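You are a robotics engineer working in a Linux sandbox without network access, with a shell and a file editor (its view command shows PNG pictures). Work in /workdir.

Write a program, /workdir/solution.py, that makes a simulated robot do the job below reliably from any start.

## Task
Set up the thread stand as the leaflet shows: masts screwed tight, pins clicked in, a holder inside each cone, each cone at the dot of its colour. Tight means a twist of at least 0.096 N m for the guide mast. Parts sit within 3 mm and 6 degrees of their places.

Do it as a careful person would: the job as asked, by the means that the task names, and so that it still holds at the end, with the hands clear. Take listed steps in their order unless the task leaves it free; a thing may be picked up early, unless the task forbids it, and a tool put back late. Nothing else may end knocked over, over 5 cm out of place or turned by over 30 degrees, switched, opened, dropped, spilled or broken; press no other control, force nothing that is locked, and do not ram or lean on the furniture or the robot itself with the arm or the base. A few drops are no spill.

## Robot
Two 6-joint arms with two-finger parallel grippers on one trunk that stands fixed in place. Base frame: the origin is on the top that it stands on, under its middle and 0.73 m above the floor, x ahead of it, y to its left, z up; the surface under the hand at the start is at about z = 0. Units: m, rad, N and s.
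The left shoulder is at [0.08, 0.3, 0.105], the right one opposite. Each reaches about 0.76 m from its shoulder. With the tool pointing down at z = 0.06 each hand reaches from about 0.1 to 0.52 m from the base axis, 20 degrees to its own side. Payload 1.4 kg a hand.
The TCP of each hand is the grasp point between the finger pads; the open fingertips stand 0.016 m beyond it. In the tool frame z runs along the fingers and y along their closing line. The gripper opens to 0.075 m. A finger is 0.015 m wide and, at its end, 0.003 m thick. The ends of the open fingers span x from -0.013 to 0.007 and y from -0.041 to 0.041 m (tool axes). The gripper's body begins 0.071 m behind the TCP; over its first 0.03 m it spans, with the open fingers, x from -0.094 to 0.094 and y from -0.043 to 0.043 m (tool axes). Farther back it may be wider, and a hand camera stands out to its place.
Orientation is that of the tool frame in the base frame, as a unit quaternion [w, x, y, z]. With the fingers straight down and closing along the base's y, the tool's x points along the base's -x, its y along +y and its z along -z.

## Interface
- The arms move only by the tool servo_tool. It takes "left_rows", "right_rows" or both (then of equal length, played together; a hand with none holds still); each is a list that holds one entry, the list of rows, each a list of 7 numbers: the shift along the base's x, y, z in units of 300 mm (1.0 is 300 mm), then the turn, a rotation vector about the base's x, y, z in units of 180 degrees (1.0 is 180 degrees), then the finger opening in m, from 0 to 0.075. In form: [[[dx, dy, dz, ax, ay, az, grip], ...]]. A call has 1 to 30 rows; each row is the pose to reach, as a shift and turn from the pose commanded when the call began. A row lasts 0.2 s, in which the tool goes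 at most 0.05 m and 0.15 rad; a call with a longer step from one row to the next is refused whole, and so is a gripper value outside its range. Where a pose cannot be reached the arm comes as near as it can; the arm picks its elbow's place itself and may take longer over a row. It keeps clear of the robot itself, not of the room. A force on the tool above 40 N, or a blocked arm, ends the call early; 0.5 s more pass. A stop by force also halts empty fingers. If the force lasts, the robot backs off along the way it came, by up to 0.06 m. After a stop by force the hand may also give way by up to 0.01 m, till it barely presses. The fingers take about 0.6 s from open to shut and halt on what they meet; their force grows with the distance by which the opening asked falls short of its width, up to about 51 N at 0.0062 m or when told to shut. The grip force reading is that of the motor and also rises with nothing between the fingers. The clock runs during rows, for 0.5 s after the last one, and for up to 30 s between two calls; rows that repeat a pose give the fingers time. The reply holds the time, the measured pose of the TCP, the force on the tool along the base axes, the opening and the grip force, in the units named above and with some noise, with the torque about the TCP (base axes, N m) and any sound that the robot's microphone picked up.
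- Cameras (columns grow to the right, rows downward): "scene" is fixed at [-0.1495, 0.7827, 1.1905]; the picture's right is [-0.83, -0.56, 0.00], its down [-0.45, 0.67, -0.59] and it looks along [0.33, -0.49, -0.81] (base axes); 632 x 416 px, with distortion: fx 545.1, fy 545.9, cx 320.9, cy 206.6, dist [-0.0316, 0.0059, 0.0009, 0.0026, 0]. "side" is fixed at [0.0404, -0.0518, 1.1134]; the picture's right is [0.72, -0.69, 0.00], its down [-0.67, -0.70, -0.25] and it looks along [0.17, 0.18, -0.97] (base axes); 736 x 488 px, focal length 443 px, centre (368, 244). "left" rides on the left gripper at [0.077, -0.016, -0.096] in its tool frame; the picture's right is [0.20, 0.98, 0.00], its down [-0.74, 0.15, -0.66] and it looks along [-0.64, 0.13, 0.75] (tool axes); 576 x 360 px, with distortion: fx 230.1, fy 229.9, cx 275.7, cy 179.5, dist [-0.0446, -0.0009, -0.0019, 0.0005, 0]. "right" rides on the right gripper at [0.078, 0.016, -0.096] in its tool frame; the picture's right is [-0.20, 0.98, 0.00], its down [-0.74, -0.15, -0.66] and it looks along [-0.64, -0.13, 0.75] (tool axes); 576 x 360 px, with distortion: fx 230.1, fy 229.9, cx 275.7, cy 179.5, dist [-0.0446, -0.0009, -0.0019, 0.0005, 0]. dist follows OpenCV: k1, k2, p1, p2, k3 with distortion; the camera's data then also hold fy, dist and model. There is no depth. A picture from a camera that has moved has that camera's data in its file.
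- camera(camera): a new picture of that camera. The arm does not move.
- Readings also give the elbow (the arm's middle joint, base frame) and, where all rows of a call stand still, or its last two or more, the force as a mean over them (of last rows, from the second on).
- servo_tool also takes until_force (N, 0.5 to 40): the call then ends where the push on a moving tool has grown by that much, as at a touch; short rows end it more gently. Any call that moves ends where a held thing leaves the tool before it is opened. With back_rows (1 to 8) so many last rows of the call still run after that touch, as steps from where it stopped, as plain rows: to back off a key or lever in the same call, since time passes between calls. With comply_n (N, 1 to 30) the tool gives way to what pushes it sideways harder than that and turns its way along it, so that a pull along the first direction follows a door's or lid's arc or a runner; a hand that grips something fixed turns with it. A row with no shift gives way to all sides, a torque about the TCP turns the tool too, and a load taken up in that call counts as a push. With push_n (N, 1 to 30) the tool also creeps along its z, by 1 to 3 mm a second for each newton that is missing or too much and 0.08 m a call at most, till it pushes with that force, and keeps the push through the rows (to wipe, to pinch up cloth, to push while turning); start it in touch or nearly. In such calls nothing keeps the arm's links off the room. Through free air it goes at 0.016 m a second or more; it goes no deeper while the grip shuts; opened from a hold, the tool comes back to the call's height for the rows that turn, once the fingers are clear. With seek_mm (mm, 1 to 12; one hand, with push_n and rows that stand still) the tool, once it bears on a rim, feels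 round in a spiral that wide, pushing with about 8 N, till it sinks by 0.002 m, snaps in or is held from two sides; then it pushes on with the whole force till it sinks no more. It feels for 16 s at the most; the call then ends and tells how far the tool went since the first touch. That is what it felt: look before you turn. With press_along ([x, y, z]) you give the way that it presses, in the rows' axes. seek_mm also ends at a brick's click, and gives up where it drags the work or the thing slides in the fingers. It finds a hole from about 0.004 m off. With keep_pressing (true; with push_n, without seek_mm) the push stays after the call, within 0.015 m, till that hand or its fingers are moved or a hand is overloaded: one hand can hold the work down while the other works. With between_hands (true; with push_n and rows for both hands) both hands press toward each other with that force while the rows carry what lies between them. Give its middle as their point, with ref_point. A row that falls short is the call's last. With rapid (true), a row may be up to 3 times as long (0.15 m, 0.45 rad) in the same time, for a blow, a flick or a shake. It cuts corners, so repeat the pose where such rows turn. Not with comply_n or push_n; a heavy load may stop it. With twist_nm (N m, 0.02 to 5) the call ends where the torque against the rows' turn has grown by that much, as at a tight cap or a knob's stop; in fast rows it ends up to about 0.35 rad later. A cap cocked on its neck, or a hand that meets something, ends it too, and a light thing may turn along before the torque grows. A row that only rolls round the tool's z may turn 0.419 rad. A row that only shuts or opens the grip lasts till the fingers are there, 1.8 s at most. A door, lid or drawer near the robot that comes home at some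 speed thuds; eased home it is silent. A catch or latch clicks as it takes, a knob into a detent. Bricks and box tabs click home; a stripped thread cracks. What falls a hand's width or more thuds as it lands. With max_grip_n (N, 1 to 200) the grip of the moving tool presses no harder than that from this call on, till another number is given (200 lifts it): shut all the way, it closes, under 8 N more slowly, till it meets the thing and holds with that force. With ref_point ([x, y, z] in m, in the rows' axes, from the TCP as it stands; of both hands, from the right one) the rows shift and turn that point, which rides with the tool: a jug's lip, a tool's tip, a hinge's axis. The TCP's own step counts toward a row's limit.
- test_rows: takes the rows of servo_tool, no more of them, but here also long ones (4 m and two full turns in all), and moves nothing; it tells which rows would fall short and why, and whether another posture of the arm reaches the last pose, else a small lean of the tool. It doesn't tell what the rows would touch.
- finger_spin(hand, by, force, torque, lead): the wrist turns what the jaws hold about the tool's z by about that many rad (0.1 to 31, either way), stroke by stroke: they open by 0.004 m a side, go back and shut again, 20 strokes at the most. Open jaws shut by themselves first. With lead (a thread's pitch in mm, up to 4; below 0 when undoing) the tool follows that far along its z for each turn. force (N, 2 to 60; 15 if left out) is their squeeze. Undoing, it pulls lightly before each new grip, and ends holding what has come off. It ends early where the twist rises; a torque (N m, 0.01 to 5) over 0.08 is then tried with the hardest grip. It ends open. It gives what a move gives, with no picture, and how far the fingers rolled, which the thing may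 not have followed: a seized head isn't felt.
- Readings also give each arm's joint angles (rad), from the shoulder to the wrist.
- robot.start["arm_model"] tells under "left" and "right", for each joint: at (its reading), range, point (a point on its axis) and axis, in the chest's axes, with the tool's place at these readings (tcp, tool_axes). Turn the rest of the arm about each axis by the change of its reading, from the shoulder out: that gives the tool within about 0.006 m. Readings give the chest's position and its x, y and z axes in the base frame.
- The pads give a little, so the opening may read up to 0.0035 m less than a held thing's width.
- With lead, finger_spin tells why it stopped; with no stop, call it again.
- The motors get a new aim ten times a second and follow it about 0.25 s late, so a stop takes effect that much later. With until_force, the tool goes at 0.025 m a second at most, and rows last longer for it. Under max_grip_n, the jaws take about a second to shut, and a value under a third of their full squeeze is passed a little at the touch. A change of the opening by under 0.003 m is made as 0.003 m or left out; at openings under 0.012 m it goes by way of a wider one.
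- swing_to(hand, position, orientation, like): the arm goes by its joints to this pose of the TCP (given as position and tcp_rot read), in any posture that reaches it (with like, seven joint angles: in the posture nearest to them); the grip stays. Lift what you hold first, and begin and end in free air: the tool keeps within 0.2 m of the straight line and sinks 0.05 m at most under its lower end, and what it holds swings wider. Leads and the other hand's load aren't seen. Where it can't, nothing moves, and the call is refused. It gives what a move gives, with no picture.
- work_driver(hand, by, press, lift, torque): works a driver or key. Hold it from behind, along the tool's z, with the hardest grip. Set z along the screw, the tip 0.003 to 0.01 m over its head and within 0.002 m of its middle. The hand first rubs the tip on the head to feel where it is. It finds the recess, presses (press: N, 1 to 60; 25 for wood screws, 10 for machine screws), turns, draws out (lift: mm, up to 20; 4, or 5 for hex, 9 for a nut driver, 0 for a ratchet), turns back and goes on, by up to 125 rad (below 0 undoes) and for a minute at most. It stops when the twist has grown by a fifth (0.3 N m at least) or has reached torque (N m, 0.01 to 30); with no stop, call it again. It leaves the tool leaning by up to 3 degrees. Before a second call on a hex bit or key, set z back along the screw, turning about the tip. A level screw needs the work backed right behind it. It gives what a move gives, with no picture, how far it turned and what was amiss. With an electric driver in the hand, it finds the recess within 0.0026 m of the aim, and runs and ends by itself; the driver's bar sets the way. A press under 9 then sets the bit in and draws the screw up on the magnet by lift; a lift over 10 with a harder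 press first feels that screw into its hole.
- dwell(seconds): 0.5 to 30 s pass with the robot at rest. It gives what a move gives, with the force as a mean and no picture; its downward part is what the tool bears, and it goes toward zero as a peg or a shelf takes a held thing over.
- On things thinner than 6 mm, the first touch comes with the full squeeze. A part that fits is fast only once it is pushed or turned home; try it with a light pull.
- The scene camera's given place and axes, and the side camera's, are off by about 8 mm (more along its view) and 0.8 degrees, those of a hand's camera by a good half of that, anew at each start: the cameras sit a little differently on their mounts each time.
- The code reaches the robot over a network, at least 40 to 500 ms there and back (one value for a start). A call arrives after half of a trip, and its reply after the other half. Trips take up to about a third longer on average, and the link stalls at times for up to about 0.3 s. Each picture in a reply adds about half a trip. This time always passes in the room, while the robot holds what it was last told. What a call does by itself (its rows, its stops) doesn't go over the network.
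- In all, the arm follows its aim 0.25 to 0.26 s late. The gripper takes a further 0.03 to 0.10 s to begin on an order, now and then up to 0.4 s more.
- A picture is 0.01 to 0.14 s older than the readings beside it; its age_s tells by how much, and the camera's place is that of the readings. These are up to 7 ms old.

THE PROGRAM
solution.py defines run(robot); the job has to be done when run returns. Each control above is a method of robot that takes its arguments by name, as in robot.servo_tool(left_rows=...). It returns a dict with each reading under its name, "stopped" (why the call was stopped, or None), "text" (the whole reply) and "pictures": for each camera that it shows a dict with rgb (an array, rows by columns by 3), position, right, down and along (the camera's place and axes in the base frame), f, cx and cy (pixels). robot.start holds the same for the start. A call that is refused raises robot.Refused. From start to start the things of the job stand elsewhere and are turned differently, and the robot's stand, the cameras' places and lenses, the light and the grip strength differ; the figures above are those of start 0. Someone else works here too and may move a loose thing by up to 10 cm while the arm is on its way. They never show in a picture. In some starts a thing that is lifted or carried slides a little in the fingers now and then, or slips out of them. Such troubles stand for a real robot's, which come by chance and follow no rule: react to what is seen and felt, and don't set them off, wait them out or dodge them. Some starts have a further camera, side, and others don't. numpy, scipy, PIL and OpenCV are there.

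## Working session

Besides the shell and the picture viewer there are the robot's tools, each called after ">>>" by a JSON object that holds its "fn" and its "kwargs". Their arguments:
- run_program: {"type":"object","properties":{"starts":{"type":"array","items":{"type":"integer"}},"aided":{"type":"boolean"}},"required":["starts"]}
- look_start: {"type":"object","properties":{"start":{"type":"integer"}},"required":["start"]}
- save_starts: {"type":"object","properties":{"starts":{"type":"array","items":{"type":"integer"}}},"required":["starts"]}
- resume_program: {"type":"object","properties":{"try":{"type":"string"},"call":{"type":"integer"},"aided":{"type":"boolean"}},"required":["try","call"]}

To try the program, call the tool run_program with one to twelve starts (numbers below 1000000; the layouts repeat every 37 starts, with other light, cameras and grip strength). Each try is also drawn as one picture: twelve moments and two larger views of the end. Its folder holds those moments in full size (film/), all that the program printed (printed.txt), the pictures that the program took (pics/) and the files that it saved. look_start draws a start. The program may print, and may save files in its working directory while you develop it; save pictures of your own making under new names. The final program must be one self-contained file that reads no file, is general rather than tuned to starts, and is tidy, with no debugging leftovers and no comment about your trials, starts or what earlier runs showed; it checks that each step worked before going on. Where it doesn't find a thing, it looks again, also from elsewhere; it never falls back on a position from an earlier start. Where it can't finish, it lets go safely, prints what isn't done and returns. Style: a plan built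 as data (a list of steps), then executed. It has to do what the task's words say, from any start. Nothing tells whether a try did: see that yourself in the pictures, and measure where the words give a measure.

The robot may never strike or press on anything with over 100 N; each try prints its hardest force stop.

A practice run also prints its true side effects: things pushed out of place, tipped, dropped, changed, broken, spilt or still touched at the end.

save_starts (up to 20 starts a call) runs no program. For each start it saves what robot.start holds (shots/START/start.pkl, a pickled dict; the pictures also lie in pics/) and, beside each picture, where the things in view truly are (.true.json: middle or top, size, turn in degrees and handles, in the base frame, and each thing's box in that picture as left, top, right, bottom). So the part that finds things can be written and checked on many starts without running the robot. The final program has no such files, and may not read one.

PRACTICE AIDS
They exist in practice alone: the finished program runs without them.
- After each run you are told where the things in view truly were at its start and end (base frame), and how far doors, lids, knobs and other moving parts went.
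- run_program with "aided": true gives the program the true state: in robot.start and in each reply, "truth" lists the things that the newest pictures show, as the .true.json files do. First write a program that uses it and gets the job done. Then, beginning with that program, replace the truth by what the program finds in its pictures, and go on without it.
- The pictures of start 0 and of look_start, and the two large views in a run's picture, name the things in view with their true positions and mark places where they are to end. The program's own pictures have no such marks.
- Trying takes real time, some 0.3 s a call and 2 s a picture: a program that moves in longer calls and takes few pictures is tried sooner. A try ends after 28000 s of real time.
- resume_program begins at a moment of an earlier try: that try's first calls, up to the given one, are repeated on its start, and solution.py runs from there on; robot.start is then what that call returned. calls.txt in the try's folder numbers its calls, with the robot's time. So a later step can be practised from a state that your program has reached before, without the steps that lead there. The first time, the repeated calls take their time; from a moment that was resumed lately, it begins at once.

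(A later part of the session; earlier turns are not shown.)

```bash
cd /workdir && cat src/d_model.py
```

```text
# ---------------------------------------------------------------- the plate, the mat and the hand
# The plate's frame lies in the middle of its top, x toward the studs. The mat's lies in its middle.

MAT_TOP, MAT_HALF = 0.009, np.array([0.165, 0.44])
MAT_GRID, GRID_START = 0.05, 0.4253
PLATE_TOP, PLATE_HALF = 0.027, np.array([0.06, 0.18])
STATIONS = np.arange(-2, 3) * 0.068
DOTS = np.array([[-0.04885, y, 0.0002] for y in STATIONS])
HOLES = np.array([[-0.0119, y, -0.00015] for y in STATIONS])
DOT_RADIUS, HOLE_RADIUS = 0.00665, 0.00407
STUDS = np.array([[0.042, y, 0] for y in (-0.15, 0.15)])
OPEN = 0.075

# A finger in the tool's frame, y counted from its pad: level z, front x, back x, thickness.
FINGER = np.array([[16, 5, -7, 3], [0, 5, -25, 7], [-20, 5, -42, 13], [-40, 5, -68, 25], [-50, 5, -95, 32],
                   [-66, 5, -95, 32]]) * MM
# The outline of a fingertip as the hand's camera sees it, from the pad's back to the outer side.
FINGERTIP = np.array([[-15.2, 0.1, 4], [-5.2, 0.1, 14.7], [4.4, 0.3, 15.1], [5.6, 2.5, 15.2], [5.7, 5.2, 0]]) * MM


@dataclass
class Marks:
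    """Points on the lines of a body, with the lines' direction and the way across them."""
    points: np.ndarray
    along: np.ndarray
    across: np.ndarray

    def __add__(self, other):
        return Marks(np.r_[self.points, other.points], np.r_[self.along, other.along],
                     np.r_[self.across, other.across])

    def where(self, keep):
        return Marks(self.points[keep], self.along[keep], self.across[keep])

    def at(self, pose):
        return Marks(carry(pose, self.points), self.along @ pose[:3, :3].T, self.across @ pose[:3, :3].T)


def join(marks):
    first, *rest = marks
    return sum(rest, first)


def line_marks(start, end, across, pitch, trim=0.0):
    start, end = np.asarray(start, float), np.asarray(end, float)
    along, size = unit(end - start), length(end - start)
    count = max(1, int((size - 2 * trim) / pitch))
    places = trim + (np.arange(count) + 0.5) * (size - 2 * trim) / count
    return Marks(start + places[:, None] * along, np.tile(along, (count, 1)), np.tile(across, (count, 1)))


def ring_marks(middles, radius, count=16):
    """Circles, the way across pointing inward."""
    ring = circle(count)
    return join(Marks(middle + radius * ring, np.cross(Z, ring), -ring) for middle in middles)


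def rectangle_marks(half, pitch, z=0.0):
    """A rectangle's sides, the way across pointing outward."""
    corners = np.array([[1, -1, 0], [1, 1, 0], [-1, 1, 0], [-1, -1, 0]]) * np.r_[half, 0] + z * Z
    return join(line_marks(a, b, unit(np.cross(b - a, Z)), pitch, 3 * MM)
                for a, b in zip(corners, np.roll(corners, -1, 0)))


def box_corners(low, high):
    return lattice(*zip(low, high))


PLATE_PRINT = ring_marks(DOTS, DOT_RADIUS)
PLATE_BORES = ring_marks(HOLES, HOLE_RADIUS)
PLATE_OUTLINE = rectangle_marks(PLATE_HALF, 5 * MM)
MAT_LINES = join([line_marks([x, -0.43, 0], [x, 0.43, 0], X, 0.01) for x in span(0.15, MAT_GRID)]
                 + [line_marks([-0.15, y, 0], [0.15, y, 0], Y, 0.01) for y in np.arange(18) * MAT_GRID - GRID_START])


def fingertip_marks(opening):
    marks = []
    for side in (1, -1):
        outline = (FINGERTIP + Y * opening / 2) * [1, side, 1]
        inward = np.array([Y * side, Y * side, -Z, -Y * side])
        marks += [line_marks(a, b, way, 1.5 * MM, 0.8 * MM) for a, b, way in zip(outline, outline[1:], inward)]
    return join(marks)


def hand_hulls(opening):
    """Convex pieces that make up what the hand's own camera sees of the hand."""
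    pieces = [box_corners([-0.095, -0.062, -0.088], [0.014, 0.062, -0.054])]
    for side, pair in itertools.product((1, -1), zip(FINGER, FINGER[1:])):
        pieces.append(np.concatenate([box_corners([back, opening / 2, z], [front, opening / 2 + thick, z])
                                      for z, front, back, thick in pair]) * [1, side, 1])
    return pieces


def level_pose(x, y, yaw, z):
    return moved(turn(2, yaw), np.stack(np.broadcast_arrays(x, y, z), -1))


def within(pose, half, points, margin=0.0):
    """Whether points lie over the rectangle with this pose and half size."""
    return (abs(carry(inverse(pose), points)[..., :2]) < half + margin).all(-1)


# ---------------------------------------------------------------- where the hands truly are

@dataclass
class Stance:
    """An arm as read: joint angles, the way each joint last moved, the load and the opening."""
    q: np.ndarray
    heading: np.ndarray
    load: float = 0.0
    opening: float = OPEN


# What makes an arm's readings wrong: usual value and spread, joint by joint.
ARM_ERRORS = {
    "offset": (0, 0.025),
    "sag": (np.array([0, 1, 0.7, 10, 14, 14]) * 1e-3, np.array([0.1, 0.6, 1, 5, 8, 8]) * 1e-3),
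    "slack": (np.array([-2.5, -1, -0.4, -0.8, -1.6, -1.8]) * 1e-3, 0.8e-3),
    "local": (0, np.array([0.9, 0.6, 0.6, 1, 1.2, 1.5]) * 1e-3),
    "mount": (0, np.array([0.005] * 3 + [0.008] * 3)),
}
LOCAL_RANGE = 0.3


def point_lever(offset):
    """How a twist about a point moves what lies at offset from it."""
    return np.block([[np.eye(3), np.cross(offset, np.eye(3))], [np.zeros((3, 3)), np.eye(3)]])


class Locator:
    """One Kalman filter for the poses of plate and robot and for the errors of both arms.

    The mat stays where it is first seen: all else is reckoned from it.
    """

    def __init__(self, mounts):
        self.mounts = mounts
        blocks = {"plate": (np.zeros(3), 0.1), "stand": (np.zeros(6), np.array([0.03, 0.03, 0.003, 0.015, 0.015, 0.06]))}
        blocks.update({(hand, name): (np.zeros(6) + usual, spread)
                       for hand in HANDS for name, (usual, spread) in ARM_ERRORS.items()})
        ends = np.cumsum([len(usual) for usual, _ in blocks.values()])
        self.at = {key: slice(end - len(blocks[key][0]), end) for key, end in zip(blocks, ends)}
        self.state = np.concatenate([usual for usual, _ in blocks.values()])
        self.cover = np.diag(np.concatenate([0 * usual + spread for usual, spread in blocks.values()]) ** 2)
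        self.mat = None
        self.last_seen = {hand: np.zeros(6) for hand in HANDS}

    def __getitem__(self, key):
        return self.state[self.at[key]]

    @property
    def plate(self):
        return level_pose(*self["plate"], PLATE_TOP)

    @property
    def stand(self):
        """The robot's base frame, which is not quite level."""
        return nudge(np.eye(4), self["stand"])

    def floor(self, points):
        """The level of what lies under points."""
        return np.where(within(self.plate, PLATE_HALF, points), PLATE_TOP,
                        np.where(within(self.mat, MAT_HALF, points), MAT_TOP, 0.0))

    def restart_plate(self, place):
        """Forget what was known of the plate's pose and begin again from place."""
        at = self.at["plate"]
        self.state[at] = place
        self.cover[at], self.cover[:, at] = 0, 0
        self.loosen_plate(0.1, 0.3)

    def remember(self):
        return self.state.copy(), self.cover.copy(), self.mat

    def recall(self, memory):
        self.state, self.cover, self.mat = memory[0].copy(), memory[1].copy(), memory[2]

    def loosen_plate(self, shift, angle):
        self.cover[self.at["plate"], self.at["plate"]] += np.diag([shift, shift, angle]) ** 2

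    def nearness(self, hand, q):
        return np.exp(-length(q - self.last_seen[hand]) / LOCAL_RANGE)[..., None]

    def causes(self, hand, stance):
        """The factor that goes with each kind of joint error."""
        return {"offset": np.ones(6), "sag": weight_torques(hand, stance.q, stance.load), "slack": stance.heading,
                "local": self.nearness(hand, stance.q) * np.ones(6)}

    def joint_error(self, hand, stance):
        return sum(factor * self[hand, name] for name, factor in self.causes(hand, stance).items())

    def true_joints(self, hand, stance):
        return stance.q + self.joint_error(hand, stance)

    def mount(self, hand):
        return nudge(self.mounts[hand], self[hand, "mount"])

    def camera(self, hand, stance):
        return self.stand @ forward(hand, self.true_joints(hand, stance)) @ self.mount(hand)

    def arrive(self, hand, q):
        """Let the error that belongs to one posture fade on the way to another."""
        at, keep = self.at[hand, "local"], 0.95 * self.nearness(hand, q)
        self.state[at] *= keep
        self.cover[at] *= keep
        self.cover[:, at] *= keep
        self.cover[at, at] += np.diag((1 - keep ** 2) * ARM_ERRORS["local"][1] ** 2)
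        self.last_seen[hand] = q

    def levers(self, hand, stance):
        """How the state moves the camera against each body: a twist about the camera per element."""
        frames = self.stand @ links(hand, self.true_joints(hand, stance))
        eye = (frames[6] @ self.mount(hand))[:3, 3]
        hand_lever = np.zeros((6, len(self.state)))
        hand_lever[:, self.at[hand, "mount"]] = np.kron(np.eye(2), frames[6, :3, :3])
        mat_lever = hand_lever.copy()
        for name, factor in self.causes(hand, stance).items():
            mat_lever[:, self.at[hand, name]] = joint_twists(frames, eye) * factor
        mat_lever[:, self.at["stand"]] = point_lever(eye - self["stand"][:3])
        plate_lever = mat_lever.copy()
        plate_lever[:, self.at["plate"]] = -point_lever(eye - self.plate[:3, 3])[:, [0, 1, 5]]
        return {"hand": hand_lever, "mat": mat_lever, "plate": plate_lever}

    def doubt(self, hand, stance):
        """By what angle the sight of the hand's camera may be off."""
        lever = self.levers(hand, stance)["plate"] * np.c_[[4, 4, 4, 1, 1, 1]]
        return np.sqrt(np.trace(lever @ self.cover @ lever.T) / 3)

    def centre_mat(self, views):
        """Shift the mat by whole squares to where the pictures show it."""
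        squares = lattice(span(0.4, MAT_GRID / 2), span(0.7, MAT_GRID / 2), [0])
        points, votes = carry(self.mat, squares), 0
        for view in views:
            colours = sample(cv2.blur(view.rgb, (3, 3)), view.project(points)) + 1e-3
            plain = view.sees(points) & (length(points - view.eye) < 0.5) & ~self.behind_plate(view, points)
            votes = votes + plain * (mat_coloured(colours) - 0.6)
        shifts = lattice(span(0.2, MAT_GRID), span(0.2, MAT_GRID), [0])
        scores = [votes[within(frame(shift), MAT_HALF, squares)].sum() for shift in shifts]
        self.mat = self.mat @ frame(shifts[np.argmax(scores)])

    def behind_plate(self, view, points):
        sight = view.eye + (points - view.eye) * (PLATE_TOP - view.eye[2]) / (MAT_TOP - view.eye[2])
        return within(self.plate, PLATE_HALF, sight, 4 * MM) | within(self.plate, PLATE_HALF, points, 4 * MM)

    def fit(self, view, hand, stance, measure, reaches):
        """Correct the state by what measure(reach) finds in the picture.

        It yields a body, points of it, their normals in the picture, the offsets in pixels
        at which they are found, and the spread of those.
        """
        before = self.state.copy()
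        for reach in reaches:
            view.pose = self.camera(hand, stance)
            levers = self.levers(hand, stance)
            slopes, misses, spreads = [np.zeros((0, len(before)))], [[]], [[]]
            for body, points, normals, offsets, spread in measure(reach):
                pull = view.gradient(points, normals)
                slopes.append(-np.c_[pull, np.cross(points - view.eye, pull)] @ levers[body])
                misses.append(offsets)
                spreads.append(np.full(len(points), spread))
            slope, miss, spread = np.concatenate(slopes), np.concatenate(misses), np.concatenate(spreads)
            total = miss + slope @ (self.state - before)
            for scale in (0.5, 0.25, 0.15):
                weight = 1 / (1 + (miss / (scale * reach)) ** 2) ** 2 / spread ** 2
                cover = np.linalg.solve(np.eye(len(before)) + self.cover @ (slope.T * weight) @ slope, self.cover)
                self.state = before + cover @ (slope.T @ (weight * total))
                miss = total - slope @ (self.state - before)
        self.cover = (cover + cover.T) / 2
        view.pose = self.camera(hand, stance)

    def plate_edges(self, view, reach):
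        outline = PLATE_OUTLINE.at(self.plate)
        marks = (PLATE_PRINT + PLATE_BORES).at(self.plate) + outline.where(
            dot(view.eye - outline.points, outline.across) < 0)
        pixels, normals = view.across(marks.points, marks.along, marks.across)
        offsets, steps = find_edges(view.whiteness, pixels, normals, reach)
        bright = sample(view.whiteness, pixels + (offsets[:, None] - 2) * normals)
        seen = view.sees(marks.points) & (length(marks.points - view.eye) < 0.5)
        good = seen & (steps > 0.12 * bright) & (bright > 0.45)
        view.plate_seen, view.plate_met = seen.sum(), (good & (abs(offsets) < 1)).sum()
        return "plate", marks.points[good], normals[good], offsets[good], 1.0

    def mat_lines(self, view, reach):
        marks = MAT_LINES.at(self.mat)
        marks = marks.where(view.sees(marks.points) & ~self.behind_plate(view, marks.points)
                            & (length(marks.points - view.eye) < 0.42))
        pixels, normals = view.across(marks.points, marks.along, marks.across)
        offsets, heights = find_ridges(view.light, pixels, normals, reach)
        tint = profiles(view.rgb, pixels, normals, 4, smear=3) + 1e-3
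        good = (heights > 0.04) & (heights < 0.45) & mat_coloured(tint).all(1)
        view.mat_seen, view.mat_met = mat_coloured(tint).all(1).sum(), (good & (abs(offsets) < 1)).sum()
        return "mat", marks.points[good], normals[good], offsets[good], 1.5

    def fingertips(self, view, hand, stance, reach):
        marks = fingertip_marks(stance.opening).at(view.pose @ inverse(self.mount(hand)))
        pixels, normals = view.across(marks.points, marks.along, marks.across)
        offsets, steps = find_edges(view.whiteness, pixels, normals, reach)
        behind = view.on_level(pixels - 4 * normals, PLATE_TOP)
        bright = sample(view.whiteness, pixels + (offsets[:, None] - 2.5) * normals)
        good = within(self.plate, PLATE_HALF, behind, -4 * MM) & (steps > 0.15 * bright)
        return "hand", marks.points[good], normals[good], offsets[good], 1.5


def mat_coloured(rgb):
    red, green, blue = np.moveaxis(np.log(rgb), -1, 0)
    return (red - green > 0.06) & (red - green < 0.45) & (abs(green - blue - 0.02) < 0.2) & (green < -0.35)


def spots_on_white(view):
    """Round dark or coloured spots on a bright ground: their pixels and colours against that ground."""
    ground = cv2.morphologyEx(view.whiteness, cv2.MORPH_CLOSE, cv2.getStructuringElement(cv2.MORPH_ELLIPSE, (41, 41)))
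    dark = (view.whiteness < 0.68 * ground) & (ground > 0.5)
    count, labels, stats, middles = cv2.connectedComponentsWithStats(dark.astype(np.uint8))
    pixels, tints = [], []
    for label in range(1, count):
        left, top, width, height, area = stats[label]
        if not 4 <= area <= 1500 or not sample(view.depth, middles[label]):
            continue
        rows, columns = np.nonzero(labels[top:top + height, left:left + width] == label)
        small, large = np.linalg.eigvalsh(np.cov(columns, rows) + np.eye(2) / 12)
        if area < 0.9 * 4 * np.pi * np.sqrt(small * large) or large > 9 * small:
            continue
        around = middles[label] + circle(16)[:, :2] * (np.array([width, height]) * 0.6 + 3)
        pixels.append(middles[label])
        tints.append(np.log(sample(view.rgb, middles[label]) / np.median(sample(view.rgb, around) + 1e-3, 0)))
    return np.reshape(pixels, (-1, 2)), np.reshape(tints, (-1, 3))


def match_plate(view, hues):
    """Find the plate's dots and holes anywhere in a picture.

    Gives the plate's place, the points that were found, their pixels and the hues of the
    dots, or None. While hues is None all five dots have to show.
    """
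    pixels, tints = spots_on_white(view)
    colours = chroma(tints)
    spots = view.on_level(pixels, PLATE_TOP)[:, :2] @ [1, 1j]
    points = np.r_[DOTS, HOLES]
    model = points[:, :2] @ [1, 1j]
    alike = (abs(colours) > 0.3)[None] | (np.arange(10) >= 5)[:, None]
    if hues is not None:
        alike[:5] &= abs(np.angle(colours[None] / hues[:, None])) < 0.45
    best, most = None, 0
    for (i, a), (j, b) in itertools.combinations(np.argwhere(alike[:5]), 2):
        scale = (spots[b] - spots[a]) / (model[j] - model[i]) if i != j else 0
        if not 0.85 < abs(scale) < 1.18:
            continue
        gaps = np.where(alike, abs((spots[a] + scale * (model - model[i]))[:, None] - spots), 1)
        found = gaps.min(1) < 0.013
        score = np.sum(1 - gaps.min(1)[found] / 0.03)
        if score > most and (found[:5].all() and found[5:].sum() > 1 if hues is None else found.sum() > 2):
            middle, which = spots[a] - scale * model[i], gaps.argmin(1)
            place = [middle.real, middle.imag, np.angle(scale)]
            best, most = (place, points[found], pixels[which[found]], colours[which[:5]]), score
    return best


def match_grid(view, plate):
    """The place of the mat that fits the lines in a picture best, up to whole squares."""
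    ridge = cv2.GaussianBlur(view.light, (0, 0), 0.8) - cv2.GaussianBlur(view.light, (0, 0), 2.5)
    on_mat = mat_coloured(cv2.blur(view.rgb, (3, 3))) & (view.depth > 1)
    rows, columns = np.nonzero(cv2.erode(on_mat.astype(np.uint8), np.ones((7, 7), np.uint8)))
    points = view.on_level(np.c_[np.r_[columns, 0], np.r_[rows, 0]], MAT_TOP)[:-1]
    keep = (length(points - view.eye) < 0.35) & ~within(plate, PLATE_HALF, points, 0.02)
    weights = np.clip(ridge[rows, columns][keep], -0.05, 0.05)
    places = (points[keep, :2] - plate[:2, 3]) @ [1, 1j]

    def best_phase(values):
        bins = (values / MAT_GRID * 25 % 25).astype(int) % 25
        votes = np.bincount(bins, weights, 25) / np.sqrt(np.bincount(bins, minlength=25) + 20)
        return votes.max(), (votes.argmax() + 0.5) * MAT_GRID / 25

    fits = [(*best_phase(turned.real), *best_phase(turned.imag), yaw)
            for yaw in span(0.5, 0.006) for turned in [places * np.exp(-1j * yaw)]]
    _, x, _, y, yaw = max(fits, key=lambda fit: fit[0] + fit[2])
    return np.r_[plate[:2, 3] + carry(turn(2, yaw), [x, y + GRID_START % MAT_GRID, 0])[:2], yaw]


class Eyes:
    """Takes in the pictures of the hands' cameras and keeps the locator true."""

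    def __init__(self, start):
        self.lenses = {hand: View(start["pictures"][hand]) for hand in HANDS}
        self.locator = Locator({hand: inverse(read_pose(start, hand)) @ self.lenses[hand].pose for hand in HANDS})
        self.dot_colours = None
        self.whites = {}

    def hide_near(self, view, hand, hulls):
        """Leave out bodies that ride with the hand."""
        tool = view.pose @ inverse(self.locator.mount(hand))
        for hull in hulls:
            view.hide_hull(carry(tool, hull), 4 if hand in self.whites else 8)

    def lens(self, hand, opening):
        """A view from the origin that tells which way the hand's camera can see."""
        lens = self.lenses[hand]
        lens.pose, lens.depth[12:-12, 12:-12] = np.eye(4), 9
        self.hide_near(lens, hand, hand_hulls(opening))
        return lens

    def take_in(self, view, hand, stance, spheres, held=()):
        """Give the view its true pose, and tell whether that could be done.

        spheres: what may stand in the way. held: hulls of what the hand holds, in the tool's frame.
        """
        locator = self.locator
        locator.arrive(hand, stance.q)
        locator.loosen_plate(0.1 * MM, 0.0005)
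        view.pose = locator.camera(hand, stance)
        view.plate_seen = view.plate_met = view.mat_seen = view.mat_met = 0
        self.hide_near(view, hand, hand_hulls(stance.opening))
        view.hide_behind(spheres)
        view.depth_to_held = view.depth.copy()
        self.hide_near(view, hand, held)
        if hand in self.whites:
            view.balance(self.whites[hand])
        if locator.doubt(hand, stance) > 0.012:
            self.find_plate(view, hand, stance, anew=not self.whites)
        if locator.doubt(hand, stance) > 0.025 or not (hand in self.whites or view.plate_met):
            return False
        if hand not in self.whites:
            points = carry(locator.plate, lattice(span(0.05, 0.005), span(0.17, 0.005), [0]))
            colours = sample(view.raw, view.project(points[view.sees(points)]))
            self.whites[hand] = np.median(colours[colours.sum(1) >= np.median(colours.sum(1))], 0)
            view.balance(self.whites[hand])

        def measure(reach, plate=True):
            if plate:
                yield locator.plate_edges(view, reach)
            if locator.mat is not None:
                yield locator.mat_lines(view, reach)
            if not held and stance.opening > 0.06:
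                yield locator.fingertips(view, hand, stance, max(reach * 1.5, 3))

        before, reaches, gridless = locator.remember(), (7, 5, 3, 2.5), locator.mat is None
        if gridless:
            locator.mat = level_pose(*match_grid(view, locator.plate), MAT_TOP)
        locator.fit(view, hand, stance, measure, reaches)
        if gridless and view.mat_met < max(40, 0.5 * view.mat_seen):
            locator.recall(before)
            locator.fit(view, hand, stance, measure, reaches)
        elif view.plate_seen > 40 and view.plate_met < 0.3 * view.plate_seen:
            locator.recall(before)
            locator.fit(view, hand, stance, lambda reach: measure(reach, plate=False), reaches)
            self.find_plate(view, hand, stance, anew=True)
        return True

    def find_plate(self, view, hand, stance, anew):
        """Look for the plate all over the picture and fit to it; anew: it may be anywhere."""
        locator = self.locator
        match = match_plate(view, self.dot_colours)
        if match is None:
            return
        place, points, pixels, colours = match
        before = locator.remember()
        if anew:
            locator.restart_plate(place)

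        def spots(reach):
            for normal in np.eye(2):
                true = carry(locator.plate, points)
                yield "plate", true, np.tile(normal, (len(true), 1)), (pixels - view.project(true)) @ normal, 3.0

        locator.fit(view, hand, stance, spots, (200, 50, 20))
        locator.fit(view, hand, stance, lambda reach: [locator.plate_edges(view, reach)], (5, 3))
        if view.plate_met < max(40, 0.4 * view.plate_seen):
            locator.recall(before)
            view.pose, view.plate_met = locator.camera(hand, stance), 0
        elif self.dot_colours is None:
            self.dot_colours = colours
```

```bash
cd /workdir && cat src/e_parts.py src/f_plan.py
```

```text
# ---------------------------------------------------------------- the parts
# A part's frame lies in its foot, z along its axis. The bar lies along its x.

def beads(start, end, radius, pitch=None):
    """Spheres along a line: x, y, z and radius."""
    start, end = np.asarray(start, float), np.asarray(end, float)
    count = int(np.ceil(length(end - start) / (pitch or 1.3 * radius))) + 1
    return np.c_[np.linspace(start, end, count), np.full(count, radius)]


def rod_beads(rods):
    """Rods are rows of two ends and two radii."""
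    return np.concatenate([beads(rod[:3], rod[3:6], (rod[6] + rod[7]) / 2) for rod in np.asarray(rods)])


@dataclass(eq=False)
class Shape:
    """A round part as a stack of frusta: lower z, upper z, lower radius, upper radius.

    drawn: the frusta whose outline shows in a picture. finish: "dark", "coloured" or "shiny".
    """
    name: str
    finish: str
    mass: float
    frusta: np.ndarray
    drawn: np.ndarray

    @property
    def height(self):
        return self.frusta[:, 1].max()

    @property
    def middle(self):
        return Z * self.height / 2

    def radius(self, z):
        return np.interp(z, self.frusta[:, :2].ravel(), self.frusta[:, 2:].ravel())

    def rods(self):
        return np.array([[0, 0, low, 0, 0, high, wide, narrow] for low, high, wide, narrow in self.frusta])

    def hulls(self):
        return [np.r_[circle(12) * wide + Z * low, circle(12) * narrow + Z * high] for low, high, wide, narrow in self.frusta]

    def core(self):
        """Points well inside the part, toward its ends."""
        return np.outer([0.2, 0.7], Z * self.height)

    def attitudes(self):
        """The ways in which it can rest: upright, then lying."""
        low, high, wide, narrow = self.frusta[np.diff(self.frusta[:, :2]).argmax()]
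        lying = turn(2, np.arange(16) * np.pi / 8) @ turn(1, np.pi / 2 + np.arctan2(wide - narrow, high - low))
        return np.eye(4)[None], lying[:8], lying[8:]

    def outline(self, eyes):
        """For eyes in the part's frame: runs of three points on the outline, each point with
        the piece of line that it stands for and a direction that leads out of the part."""
        toward, away, level = np.arctan2(eyes[:, 1:2], eyes[:, :1]), length(eyes[:, None, :2]), eyes[:, 2:]
        pieces = []
        for low, high, wide, narrow in self.drawn:
            slope = (narrow - wide) / (high - low)
            half = np.arccos(np.clip((wide + slope * (level - low)) / away, -1, 1))
            count = 3 * int(np.ceil((high - low) / 0.022))
            z = (low + (np.arange(count) + 0.5) / count * (high - low))[:, None]
            for side in (-1, 1):
                out = radial(toward + side * half)
                pieces.append((out * (wide + slope * (z - low)) + z * Z, (out * slope + Z) * (high - low) / count, out))
            count = 6 if wide > 8 * MM else 3
            for z, radius, way in ((low, wide, -1), (high, narrow, 1)):
                capped = (level - z) * way > 0
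                arc = np.where(capped, np.pi - half, half)
                out = radial(toward + np.pi * capped + arc * (2 * np.arange(count) + 1 - count) / count)
                pieces.append((out * radius + z * Z, np.cross(Z, out) * radius * 2 * arc[..., None] / count, out + way * Z))
        return [np.concatenate(column, 1) for column in zip(*(np.broadcast_arrays(*piece) for piece in pieces))]


class BoxShape(Shape):
    """A flat box that lies along its x."""

    def __init__(self, name, finish, mass, size):
        self.half = np.array(size) * MM / 2
        super().__init__(name, finish, mass, np.array([[0, 2 * self.half[2], self.half[1], self.half[1]]]), None)

    def rods(self):
        return np.array([[*(self.half * [-1, 0, 1]), *(self.half * [1, 0, 1]), self.half[1], self.half[1]]])

    def core(self):
        return self.half * lattice([-0.9, -0.45, 0.45, 0.9], [0], [1.5])

    def attitudes(self):
        return [turn(2, np.arange(0, np.pi, 0.035))]

    def hulls(self):
        return [box_corners(self.half * [low, -1, 0], self.half * [low + 0.25, 1, 2]) for low in np.arange(-1, 1, 0.25)]

    def outline(self, eyes):
        pieces = []
        for along, count in enumerate((24, 3)):
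            steps = (2 * np.arange(count)[:, None] + 1 - count) / count * np.eye(3)[along]
            for side, level in itertools.product((-1, 1), repeat=2):
                faces = np.array([np.eye(3)[1 - along] * side, Z * level])
                facing = (eyes - self.middle) @ faces.T > abs(faces) @ self.half
                shows = (facing[:, 0] != facing[:, 1])[:, None, None]
                piece = np.eye(3)[along] * 2 * self.half / count * (1, 5)[along]
                pieces.append(((steps + faces.sum(0)) * self.half + self.middle, piece * shows, faces.sum(0)))
        return [np.concatenate(column, 1) for column in zip(*(np.broadcast_arrays(*piece) for piece in pieces))]


def millimetres(*rows):
    return np.array(rows) * MM


MAST = Shape("mast", "shiny", 0.08, millimetres([0, 16, 8.5, 8.5], [16, 135, 7.5, 7.5], [135, 150, 3, 3]),
             millimetres([0, 135, 7.6, 7.5], [135, 150, 3, 3]))
PIN = Shape("pin", "shiny", 0.025, millimetres([0, 60, 4, 4], [60, 68, 4, 2.2]), millimetres([0, 66, 3.9, 3.9]))
HOLDER = Shape("holder", "dark", 0.01, millimetres([0, 28, 13, 9]), millimetres([0, 28, 13, 9]))
CONE = Shape("cone", "coloured", 0.06, millimetres([0, 73, 24, 17], [73, 85, 10.5, 10]), millimetres([4, 73, 23.8, 17]))
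BAR = BoxShape("guide bar", "dark", 0.06, (330, 16, 8))
RACK = BoxShape("rack of pins", "coloured", 0.05, (214, 32, 12))
RACK_HOLES = np.outer(np.arange(-2, 3), X * 0.045)
WOOD = 0.42 * np.exp(0.63j)


@dataclass(eq=False)
class Place:
    """Where a part may be let go; for a seat on the plate, in the plate's frame.

    mouth: how far above that the part comes free of the hole, stud or pin.
    """
    pose: np.ndarray
    mouth: float = 0.0
    on_plate: bool = False

    def now(self, locator):
        return locator.plate @ self.pose if self.on_plate else self.pose


def seats(points, level, mouth):
    return [Place(frame([x, y, level]), mouth, True) for x, y, _ in points]


FASTENING_TRAVEL = 4 * MM
PIN_TOP = PIN.height - 12 * MM
SEATS = {MAST: seats(STUDS, FASTENING_TRAVEL, 10 * MM), PIN: seats(HOLES, FASTENING_TRAVEL - 12 * MM, 8 * MM),
         HOLDER: seats(HOLES, 0, PIN_TOP), CONE: seats(HOLES, 0, PIN_TOP),
         BAR: [Place(moved(turn(2, np.pi / 2), STUDS.mean(0) + 0.135 * Z), 15 * MM, True)]}


@dataclass(eq=False)
class Part:
    """mouth: how far it has to rise to come free. seat: its Place on the plate, and local its pose there."""
    shape: Shape
    pose: np.ndarray
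    colour: complex = None
    mouth: float = 0.0
    seat: Place = None
    local: np.ndarray = None
    fastened: bool = False
    sureness: float = 0.0

    @property
    def foot(self):
        return self.pose[:3, 3]

    @property
    def axis(self):
        return self.pose[:3, 2]

    @property
    def middle(self):
        return carry(self.pose, self.shape.middle)

    @property
    def upright(self):
        return self.axis[2] > 0.8

    def rods(self):
        rods = self.shape.rods()
        return np.c_[carry(self.pose, rods[:, :3]), carry(self.pose, rods[:, 3:6]), rods[:, 6:]]


# ---------------------------------------------------------------- parts in pictures

def likeness(view, colour):
    """How much each pixel is like this colour, or with None like dark plastic: 1 at the most, about 0 if unlike."""
    if colour not in view.likenesses:
        tint = cv2.GaussianBlur(view.tint, (0, 0), 0.7) @ [1, 1j]
        if colour is None:
            away = np.hypot(abs(tint + 0.02j) / 0.22, np.maximum(view.light + 1.3, 0) / 0.8)
        else:
            away = np.hypot(np.maximum(1 - (tint / colour).real, 0), 1.5 * (tint / colour).imag) * max(1, 0.7 / abs(colour) - 0.3)
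        view.likenesses[colour] = (1 - np.log2(1 + np.minimum(away, 1.7))).astype(np.float32)
    return view.likenesses[colour]


def evidence(view, shape, colour, poses, blur, sharp):
    """For each pose: the pixels of its outline that the picture bears out, that are in sight, and all.

    The picture is probed blur pixels inside and outside the outline. sharp: a strong edge
    counts more than a faint one, which tells its place better than whether it is there.
    """
    eyes = carry(inverse(poses), view.eye)
    points, pieces, outward = shape.outline(eyes)
    sights = points - eyes[:, None]
    distance = length(sights)
    across = np.cross(pieces, sights) * (view.focal[0] / distance ** 2)[..., None]
    weight = length(across)
    step = unit(across) * (np.sign(dot(across, outward)) * blur * distance / view.focal[0])[..., None]
    inner, outer = view.project(carry(poses, points - step)), view.project(carry(poses, points + step))
    seen = np.minimum(*(sample(view.depth, pixels, cv2.INTER_NEAREST) for pixels in (inner, outer))) > distance
    image = view.log_rgb if shape.finish == "shiny" else likeness(view, colour)[..., None]
    inside, outside = (sample(image, pixels).reshape(len(poses), -1, 3, image.shape[2]) for pixels in (inner, outer))
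    steps = inside - outside
    if shape.finish == "shiny":
        contrast = (length(steps - 0.6 * steps.mean(-1, keepdims=True)).min(2) / 0.06) ** 2
        fit = (np.log1p(contrast) / 3 if sharp else contrast / (contrast + 1)) * (abs(chroma(inside.mean(2))) < 0.55)
    else:
        fit = np.tanh(steps / (0.7 if sharp else 0.4)).mean((2, 3))
    runs = weight.reshape(len(poses), -1, 3).sum(2)
    in_sight = runs * seen.reshape(len(poses), -1, 3).all(2)
    return np.array([(fit * in_sight).sum(1), in_sight.sum(1), runs.sum(1)])


def support(views, shape, colour, poses, blur=1.2, sharp=False):
    """The evidence of several views together."""
    total = np.zeros((3, len(poses)))
    middles = carry(poses, shape.middle)
    for view in views:
        ahead = unit(middles - view.eye) @ view.pose[:3, 2]
        near = np.flatnonzero((ahead > 0.45) & (length(middles - view.eye) < 0.5))
        for first in range(0, len(near), 2000):
            batch = near[first:first + 2000]
            total[:, batch] += evidence(view, shape, colour, poses[batch], blur, sharp)
    return total


def share(total, doubt=30):
    """The share of the outline in sight that is borne out; little to go by counts against it."""
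    return total[0] / (total[1] + doubt)


def best_pose(views, part, moves, spreads, chance):
    """Fit a part to pictures. moves(steps) gives poses for steps that are about spreads in size.

    Gives the pose and its merit.
    """
    middle, cover = np.zeros(len(spreads)), np.eye(len(spreads))
    widest = 1.5 if part.shape.finish == "shiny" else 3
    for blur in (3, 2.2, 1.5, 1.2, 1.1, 1.0):
        steps = np.r_[[middle], chance.multivariate_normal(middle, cover, 60 * len(spreads))]
        good, in_sight, _ = support(views, part.shape, part.colour, moves(steps * spreads), min(blur, widest), blur < 1.5)
        merit = good - 0.25 * in_sight - 2 * np.log1p(steps ** 2).sum(1)
        best = steps[np.argsort(-merit)[:6 * len(spreads)]]
        middle, cover = best.mean(0), 1.5 * np.cov(best.T) + 0.1 * cover
    return moves(middle[None] * spreads)[0], merit.max()


class Finder:
    """Finds the parts that rest on the table in pictures whose poses are known."""

    def __init__(self, locator, chance):
        self.locator, self.chance = locator, chance

    def rested(self, shape, middles, attitudes):
        """Poses with these attitudes, their middles over middles, let down on what is under them."""
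        poses = moved(attitudes, middles - carry(attitudes, shape.middle))
        corners = carry(poses, np.concatenate(shape.hulls()))
        return moved(poses, Z * (self.locator.floor(corners) - corners[..., 2]).max(-1)[..., None])

    def fit(self, views, part, reach):
        """Bring the pose of a resting part into line with the pictures; gives the evidence."""
        shape, start = part.shape, part.pose
        middle, attitude = part.middle, frame(0 * Z, start[:3, :3])
        spreads = np.array([reach, reach, 0, 0, 0, 0])
        if shape in (BAR, RACK):
            spreads[[2, 5]] = reach * (shape is BAR), 4 * reach
        elif part.seat:
            spreads = np.array([0, 0, reach * (shape.finish != "shiny"), 0.04, 0.04, 0])
        elif not part.mouth and not (shape.finish == "shiny" and part.upright):
            astride = np.ptp(self.locator.floor(carry(start, np.concatenate(shape.hulls()) * [1.15, 1.15, 1]))) > 0
            spreads[3:] = 0.25 * astride, 0.25 * astride, 0.15 * (not part.upright)

        def moves(steps):
            steps = steps @ np.eye(6)[spreads > 0]
            if shape in (BAR, RACK) or part.mouth:
                return nudge(start, steps)
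            return self.rested(shape, middle + steps[:, :3], nudge(attitude, steps * [0, 0, 0, 1, 1, 1]))

        part.pose, _ = best_pose(views, part, moves, spreads[spreads > 0], self.chance)
        if part.seat:
            part.local = inverse(self.locator.plate) @ part.pose
        return support(views, shape, part.colour, part.pose[None])[:, 0]

    def search(self, views, shape, colour, cells, taken):
        """The parts of one kind that the pictures show over cells, the surest first.

        taken: the parts that are known already.
        """
        if shape.finish == "shiny":
            return self.pick_out(views, shape, colour, [frame(cells + Z * self.locator.floor(cells)[:, None])], taken, 1.5)
        images = [cv2.dilate(likeness(view, colour), np.ones((4, 4), np.uint8)) for view in views]

        def filled(points):
            like, count = 0, 0.1
            for view, image in zip(views, images):
                seen = view.sees(points) & (length(points - view.eye) < 0.5)
                like, count = like + seen * np.maximum(sample(image, view.project(points)), 0), count + seen
            return (like + 0.038) / count

        cells = cells + Z * self.locator.floor(cells)[:, None]
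        levels = {shape.height / 2, shape.radius(shape.height / 2)}
        cells = cells[np.max([filled(cells + Z * level) for level in levels], 0) > 0.42]
        families = []
        for attitudes in shape.attitudes():
            cores = carry(moved(attitudes, -carry(attitudes, shape.middle) * [1, 1, 0]), shape.core())
            cores[..., 2] -= (np.concatenate(shape.hulls()) @ attitudes[:, 2, :3].T).min(0)[:, None]
            likely = np.argwhere(filled(cells[:, None, None] + cores).min(2) > 0.3)
            likely = likely[self.chance.permutation(len(likely))[:5000]]
            families.append(self.rested(shape, cells[likely[:, 0]], attitudes[likely[:, 1]]))
        return self.pick_out(views, shape, colour, families, taken, 3)

    def pick_out(self, views, shape, colour, families, taken, blur):
        """Fit the best poses of each family, and keep those that are borne out and leave each other room."""
        fitted = []
        for poses in families:
            scores = share(support(views, shape, colour, poses, blur))
            middles = carry(poses, shape.middle)
            for _ in range(8):
                if not len(scores) or scores.max() < 0.35:
                    break
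                part = Part(shape, poses[scores.argmax()], colour)
                scores[length(middles - part.middle) < max(0.02, shape.height / 3)] = 0
                if not any(clash(part, other) for other in taken):
                    part.sureness = share(self.fit(views, part, 3 * MM)) + 0.04 * part.upright
                    fitted.append(part)
        found = []
        for part in sorted(fitted, key=lambda part: -part.sureness):
            if part.sureness > 0.35 and not any(clash(part, other) for other in found):
                found.append(part)
        return found


def clash(part, other):
    """Whether two parts would take the same room."""
    mine, theirs = rod_beads(part.rods()), rod_beads(other.rods())
    return (length(mine[:, None, :3] - theirs[:, :3]) < 0.75 * (mine[:, 3:] + theirs[:, 3])).any()


# ---------------------------------------------------------------- keeping clear

def finger_spheres():
    rows = []
    for z in np.array([14.5, 8, 0, -9, -19, -30, -42, -55]) * MM:
        front, back, thick = (np.interp(-z, -FINGER[:, 0], column) for column in FINGER.T[1:])
        radius = thick / 2
        rows.append(beads([front - radius, radius, z], [back + 0.6 * radius, radius, z], radius, 1.6 * radius + 3 * MM))
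    return np.concatenate(rows)


def part_spheres(shape):
    if shape is BAR:
        return rod_beads(shape.rods())
    spheres = []
    for low, high, wide, narrow in shape.frusta:
        if wide < 9 * MM:
            spheres.append(beads(Z * (low + wide), Z * (high - wide), wide, 9 * MM))
            continue
        for z in np.linspace(low + 4 * MM, high - 4 * MM, int((high - low) / 0.022) + 2):
            spheres.append(np.c_[circle(8) * (shape.radius(z) - 3 * MM) + Z * z, np.full(8, 4 * MM)])
    return np.concatenate(spheres)


FINGER_SPHERES = finger_spheres()
PALM_SPHERES = np.concatenate([beads([-0.081, y, -0.075], [-0.008, y, -0.075], 0.016, 0.025) for y in span(0.031, 0.031)]
                              + [beads([-0.044, 0, -0.11], [-0.044, 0, -0.17], 0.033)])
# The links as rods: the frame that carries them, their ends and their radius.
LINK_RODS = ((1, 0.1 * Z, UPPER_ARM * Z, 0.046), (2, FOREARM * Z, FOREARM, 0.04), (3, 0 * Z, -WRIST * Z, 0.045),
             (4, 0 * X, 0.055 * X, 0.036))


def hand_spheres(hand, opening):
    finger = FINGER_SPHERES + [0, opening / 2, 0, 0]
    lens = np.array([0.086, -0.018 * HANDS[hand], -0.11])
    return np.concatenate([finger, finger * [1, -1, 1, 1], PALM_SPHERES, [[*lens, 0.022]],
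                           beads([-0.01, 0, -0.125], lens + [-0.02, 0, -0.008], 0.014, 0.02)])


def arm_rods(frames):
    """An arm with its hand as rods, with room to spare."""
    hand = ((6, [-0.044, 0, -0.19], [-0.044, 0, -0.06], 0.07), (6, [-0.02, 0, -0.06], [-0.01, 0, 0.016], 0.055),
            (6, [0, 0, -0.115], [0.1, 0, -0.115], 0.035))
    rods = []
    for link, start, end, radius in LINK_RODS + hand:
        start, end = carry(frames[link], start), carry(frames[link], end)
        cap = unit(end - start) * radius * (link < 6)
        rods.append([*(start - cap), *(end + cap), radius, radius])
    return rods


def box(pose, low, high):
    """A box as its middle's pose and its half size."""
    low, high = np.asarray(low, float), np.asarray(high, float)
    return pose @ frame((low + high) / 2), (high - low) / 2


class Obstacles:
    """Rods (two ends, two radii) and boxes."""

    def __init__(self, rods, boxes):
        rods = np.array(rods, np.float32)
        self.start, self.size = rods[:, :3], length(rods[:, 3:6] - rods[:, :3])
        self.way, self.wide, self.taper = unit(rods[:, 3:6] - rods[:, :3]), rods[:, 6], rods[:, 7] - rods[:, 6]
        into = inverse(np.array([pose for pose, _ in boxes])).astype(np.float32)
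        self.box_axes = np.transpose(into[:, :3, :3], (1, 0, 2)).reshape(-1, 3)
        self.box_shift = into[:, :3, 3].T.reshape(-1, 1)
        self.box_half = np.array([half for _, half in boxes], np.float32).T.reshape(-1, 1)

    def distance(self, points):
        flat = points.reshape(-1, 3).astype(np.float32).T
        along = self.way @ flat - dot(self.start, self.way)[:, None]
        square = (flat * flat).sum(0) - 2 * self.start @ flat + dot(self.start, self.start)[:, None]
        near = np.clip(along, 0, self.size[:, None])
        aside = np.sqrt(np.maximum(square - along * along, 0)) - self.wide[:, None] - near * (self.taper / self.size)[:, None]
        rods = (np.maximum(aside, 0) ** 2 + (along - near) ** 2).min(0)
        outside = np.maximum(abs(self.box_axes @ flat + self.box_shift) - self.box_half, 0) ** 2
        boxes = outside.reshape(3, -1, flat.shape[1]).sum(0).min(0)
        return np.sqrt(np.minimum(rods, boxes)).reshape(points.shape[:-1])


def trunk(hand):
    """The fixed parts of the robot, and the room that it keeps round the foot of this arm."""
    root = arm_root(hand) * [1, 1, 0]
    rods = [[0, 0, 0, 0, 0, 0.048, 0.052, 0.052], [0, 0, 0, 0, 0, 0.1, 0.033, 0.033], [0, 0, 0.1, -0.162, 0, 0.555, 0.02, 0.02],
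            [*root, *(root + 0.115 * Z), 0.061, 0.061]]
    return Obstacles(rods, [box(frame(root), [-0.042, -0.103, 0], [0.042, 0.103, 0.056])])


class Room:
    """The room that one arm has, with its fingers so far open and perhaps a part in them.

    The hand is to stay above the level lid.
    """

    def __init__(self, arm, obstacles, opening, shape=None, in_hand=None, lid=-1.0):
        self.arm, self.obstacles, self.trunk, self.lid = arm, obstacles, trunk(arm.hand), lid
        spheres = hand_spheres(arm.hand, opening)
        spheres[2 * len(FINGER_SPHERES):, 3] += 3 * MM
        if shape is not None:
            held = part_spheres(shape)
            spheres = np.r_[spheres, np.c_[carry(in_hand, held[:, :3]), held[:, 3]]]
        arm_bodies = [(link, beads(start, end, radius)) for link, start, end, radius in LINK_RODS]
        self.bodies = arm_bodies + [(6, spheres)]
        self.outer_bodies = arm_bodies[2:] + [(6, hand_spheres(arm.hand, OPEN))]

    @staticmethod
    def spheres(bodies, frames):
        return (np.concatenate([carry(frames[:, link], spheres[:, :3]) for link, spheres in bodies], 1),
                np.concatenate([spheres[:, 3] for _, spheres in bodies]))

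    def own_gaps(self, postures):
        """The gaps to the robot itself, which goes by what its motors count."""
        frames = links(self.arm.hand, self.arm.counted(postures))
        points, radii = self.spheres(self.outer_bodies, frames)
        upper = carry(inverse(frames[:, 1]), points)
        upper[..., 2] -= np.clip(upper[..., 2], 0, UPPER_ARM)
        return (np.minimum(self.trunk.distance(points), length(upper) - 0.035) - radii).min(1)

    def gaps(self, postures):
        """For each posture: the least gap between the arm and anything else, and its height over the lid."""
        gaps = [np.zeros((0, 2))]
        for first in range(0, len(postures), 48):
            batch = postures[first:first + 48]
            points, radii = self.spheres(self.bodies, self.arm.locator.stand @ links(self.arm.hand, batch))
            over = (points[..., 2] - radii)[:, len(self.bodies[0][1]):].min(1) - self.lid
            gaps.append(np.c_[np.minimum((self.obstacles.distance(points) - radii).min(1), self.own_gaps(batch) - 2 * MM), over])
        return np.concatenate(gaps)

    def clearance(self, postures):
        return self.gaps(postures).min(1)

    def route(self, start, goal, margin=0.015):
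        """Postures from start to goal that keep the margin; near both ends less will do."""
        ends = np.array([start, goal])
        least = self.gaps(ends) - [2 * MM, 0.02]

        def clear(postures):
            near = least + [0.08, 0.14] * abs(postures[:, None] - ends).max(2)[..., None]
            return (self.gaps(postures) >= np.minimum([margin, 0], near.min(1))).all(1)

        def leg(a, b):
            return np.linspace(a, b, int(length((b - a) * JOINT_SWEEP) / 0.012) + 2)

        if clear(leg(start, goal)).all():
            return ends
        chance = np.random.default_rng(0)
        for scatter in (0.15, 0.3, 0.5):
            share = np.clip(chance.uniform(-0.4, 1.4, (260, 1)), 0, 1)
            nodes = start + share * (goal - start) + chance.normal(size=(260, 6)) * scatter * [0.7, 1, 1, 1.3, 1, 1.3]
            nodes -= chance.uniform(0, 2 * scatter, (260, 1)) * [0, 1, 0, 0, 0, 0]
            nodes = nodes[self.arm.room(nodes) > 0.03]
            nodes = np.r_[ends, nodes[clear(nodes)][:70]]
            costs = length((nodes[:, None] - nodes) * JOINT_SWEEP) + 0.03
            checked = set()
            for _ in range(400):
                total, before = dijkstra(costs, indices=0, return_predecessors=True)
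                if np.isinf(total[1]):
                    break
                chain = [1]
                while chain[0]:
                    chain.insert(0, before[chain[0]])
                for a, b in zip(chain, chain[1:]):
                    if (a, b) not in checked and not clear(leg(nodes[a], nodes[b])).all():
                        costs[a, b] = costs[b, a] = 0
                        break
                    checked.add((a, b))
                else:
                    return nodes[chain]
        raise Trouble(f"the {self.arm.hand} arm finds no free way")


JOINT_SWEEP = np.array([0.45, 0.45, 0.4, 0.27, 0.22, 0.12])


def eased(corners, pace=0.045):
    """Rows along a route that start and end gently, and slow down at its corners."""
    rows = []
    for a, b in zip(corners, corners[1:]):
        count = int(max(length((b - a) * JOINT_SWEEP) / pace, abs(b - a).max() / 0.12) * 1.25) + 2
        part = np.arange(1, count + 1) / count
        rows.append(a + (b - a) * (part + part * part * (3 - 2 * part))[:, None] / 2)
    return np.concatenate(rows)


STUD_HEIGHT = 0.014
# Levels are known better than places, so the hands may come this much nearer to what is under them.
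GRAZE = 2.5 * MM
# Where the hands don't go, reckoned from the mat: the leaflet behind it, and the walls.
SURROUNDINGS = [(frame([0.19, 0, 0]) @ turn(1, 0.2), [0, -0.24, -0.1], [0.3, 0.24, 0.3]),
                (np.eye(4), [0.38, -2, 0], [1, 2, 2]), (np.eye(4), [-2, -1, 0], [2, -0.65, 2])]
# The same before the mat is found, reckoned from the robot.
UNKNOWN = [(np.eye(4), [0.47, -2, 0], [1, 2, 2]), (np.eye(4), [-2, -1, 0], [2, -0.46, 2])]


class World:
    """What stands on the table, as far as it is known."""

    def __init__(self, locator, arms):
        self.locator, self.arms = locator, arms
        self.parts, self.fittings = [], []
        self.mat_known = False

    def rods(self, hand, without=(), parked=False):
        locator = self.locator
        rods = [[*stud, *(stud + Z * STUD_HEIGHT), 4 * MM, 4 * MM] for stud in carry(locator.plate, STUDS)]
        rods += [[*(arm_root(side) * [1, 1, 0]), *arm_root(side), 0.04, 0.04] for side in HANDS]
        rods += [[0, 0, 0, 0, 0, 0.05, 0.048, 0.048], [0, 0, 0.1, -0.162, 0, 0.555, 0.02, 0.02]]
        for other in self.arms.values():
            if other.hand != hand:
                rods += arm_rods(locator.stand @ links(other.hand, other.rest if parked else other.joints))
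        return np.array(rods + self.fittings + [rod for part in self.parts if part not in without for rod in part.rods()])

    def obstacles(self, hand, without=(), parked=False):
        mat, plate = self.locator.mat, self.locator.plate
        boxes = [box(np.eye(4), [-2, -2, -1], [2, 2, -GRAZE])]
        boxes += [box(frame(arm_root(side) * [1, 1, 0]), [-0.038, -0.102, -0.1], [0.038, 0.102, 0.02]) for side in HANDS]
        if self.mat_known:
            boxes += [box(pose, np.r_[-half, -0.1], np.r_[half, -GRAZE]) for pose, half in ((mat, MAT_HALF), (plate, PLATE_HALF))]
            boxes += [box(mat @ pose, low, high) for pose, low, high in SURROUNDINGS]
        else:
            boxes += [box(*corners) for corners in UNKNOWN]
        return Obstacles(self.rods(hand, without, parked), boxes)
```

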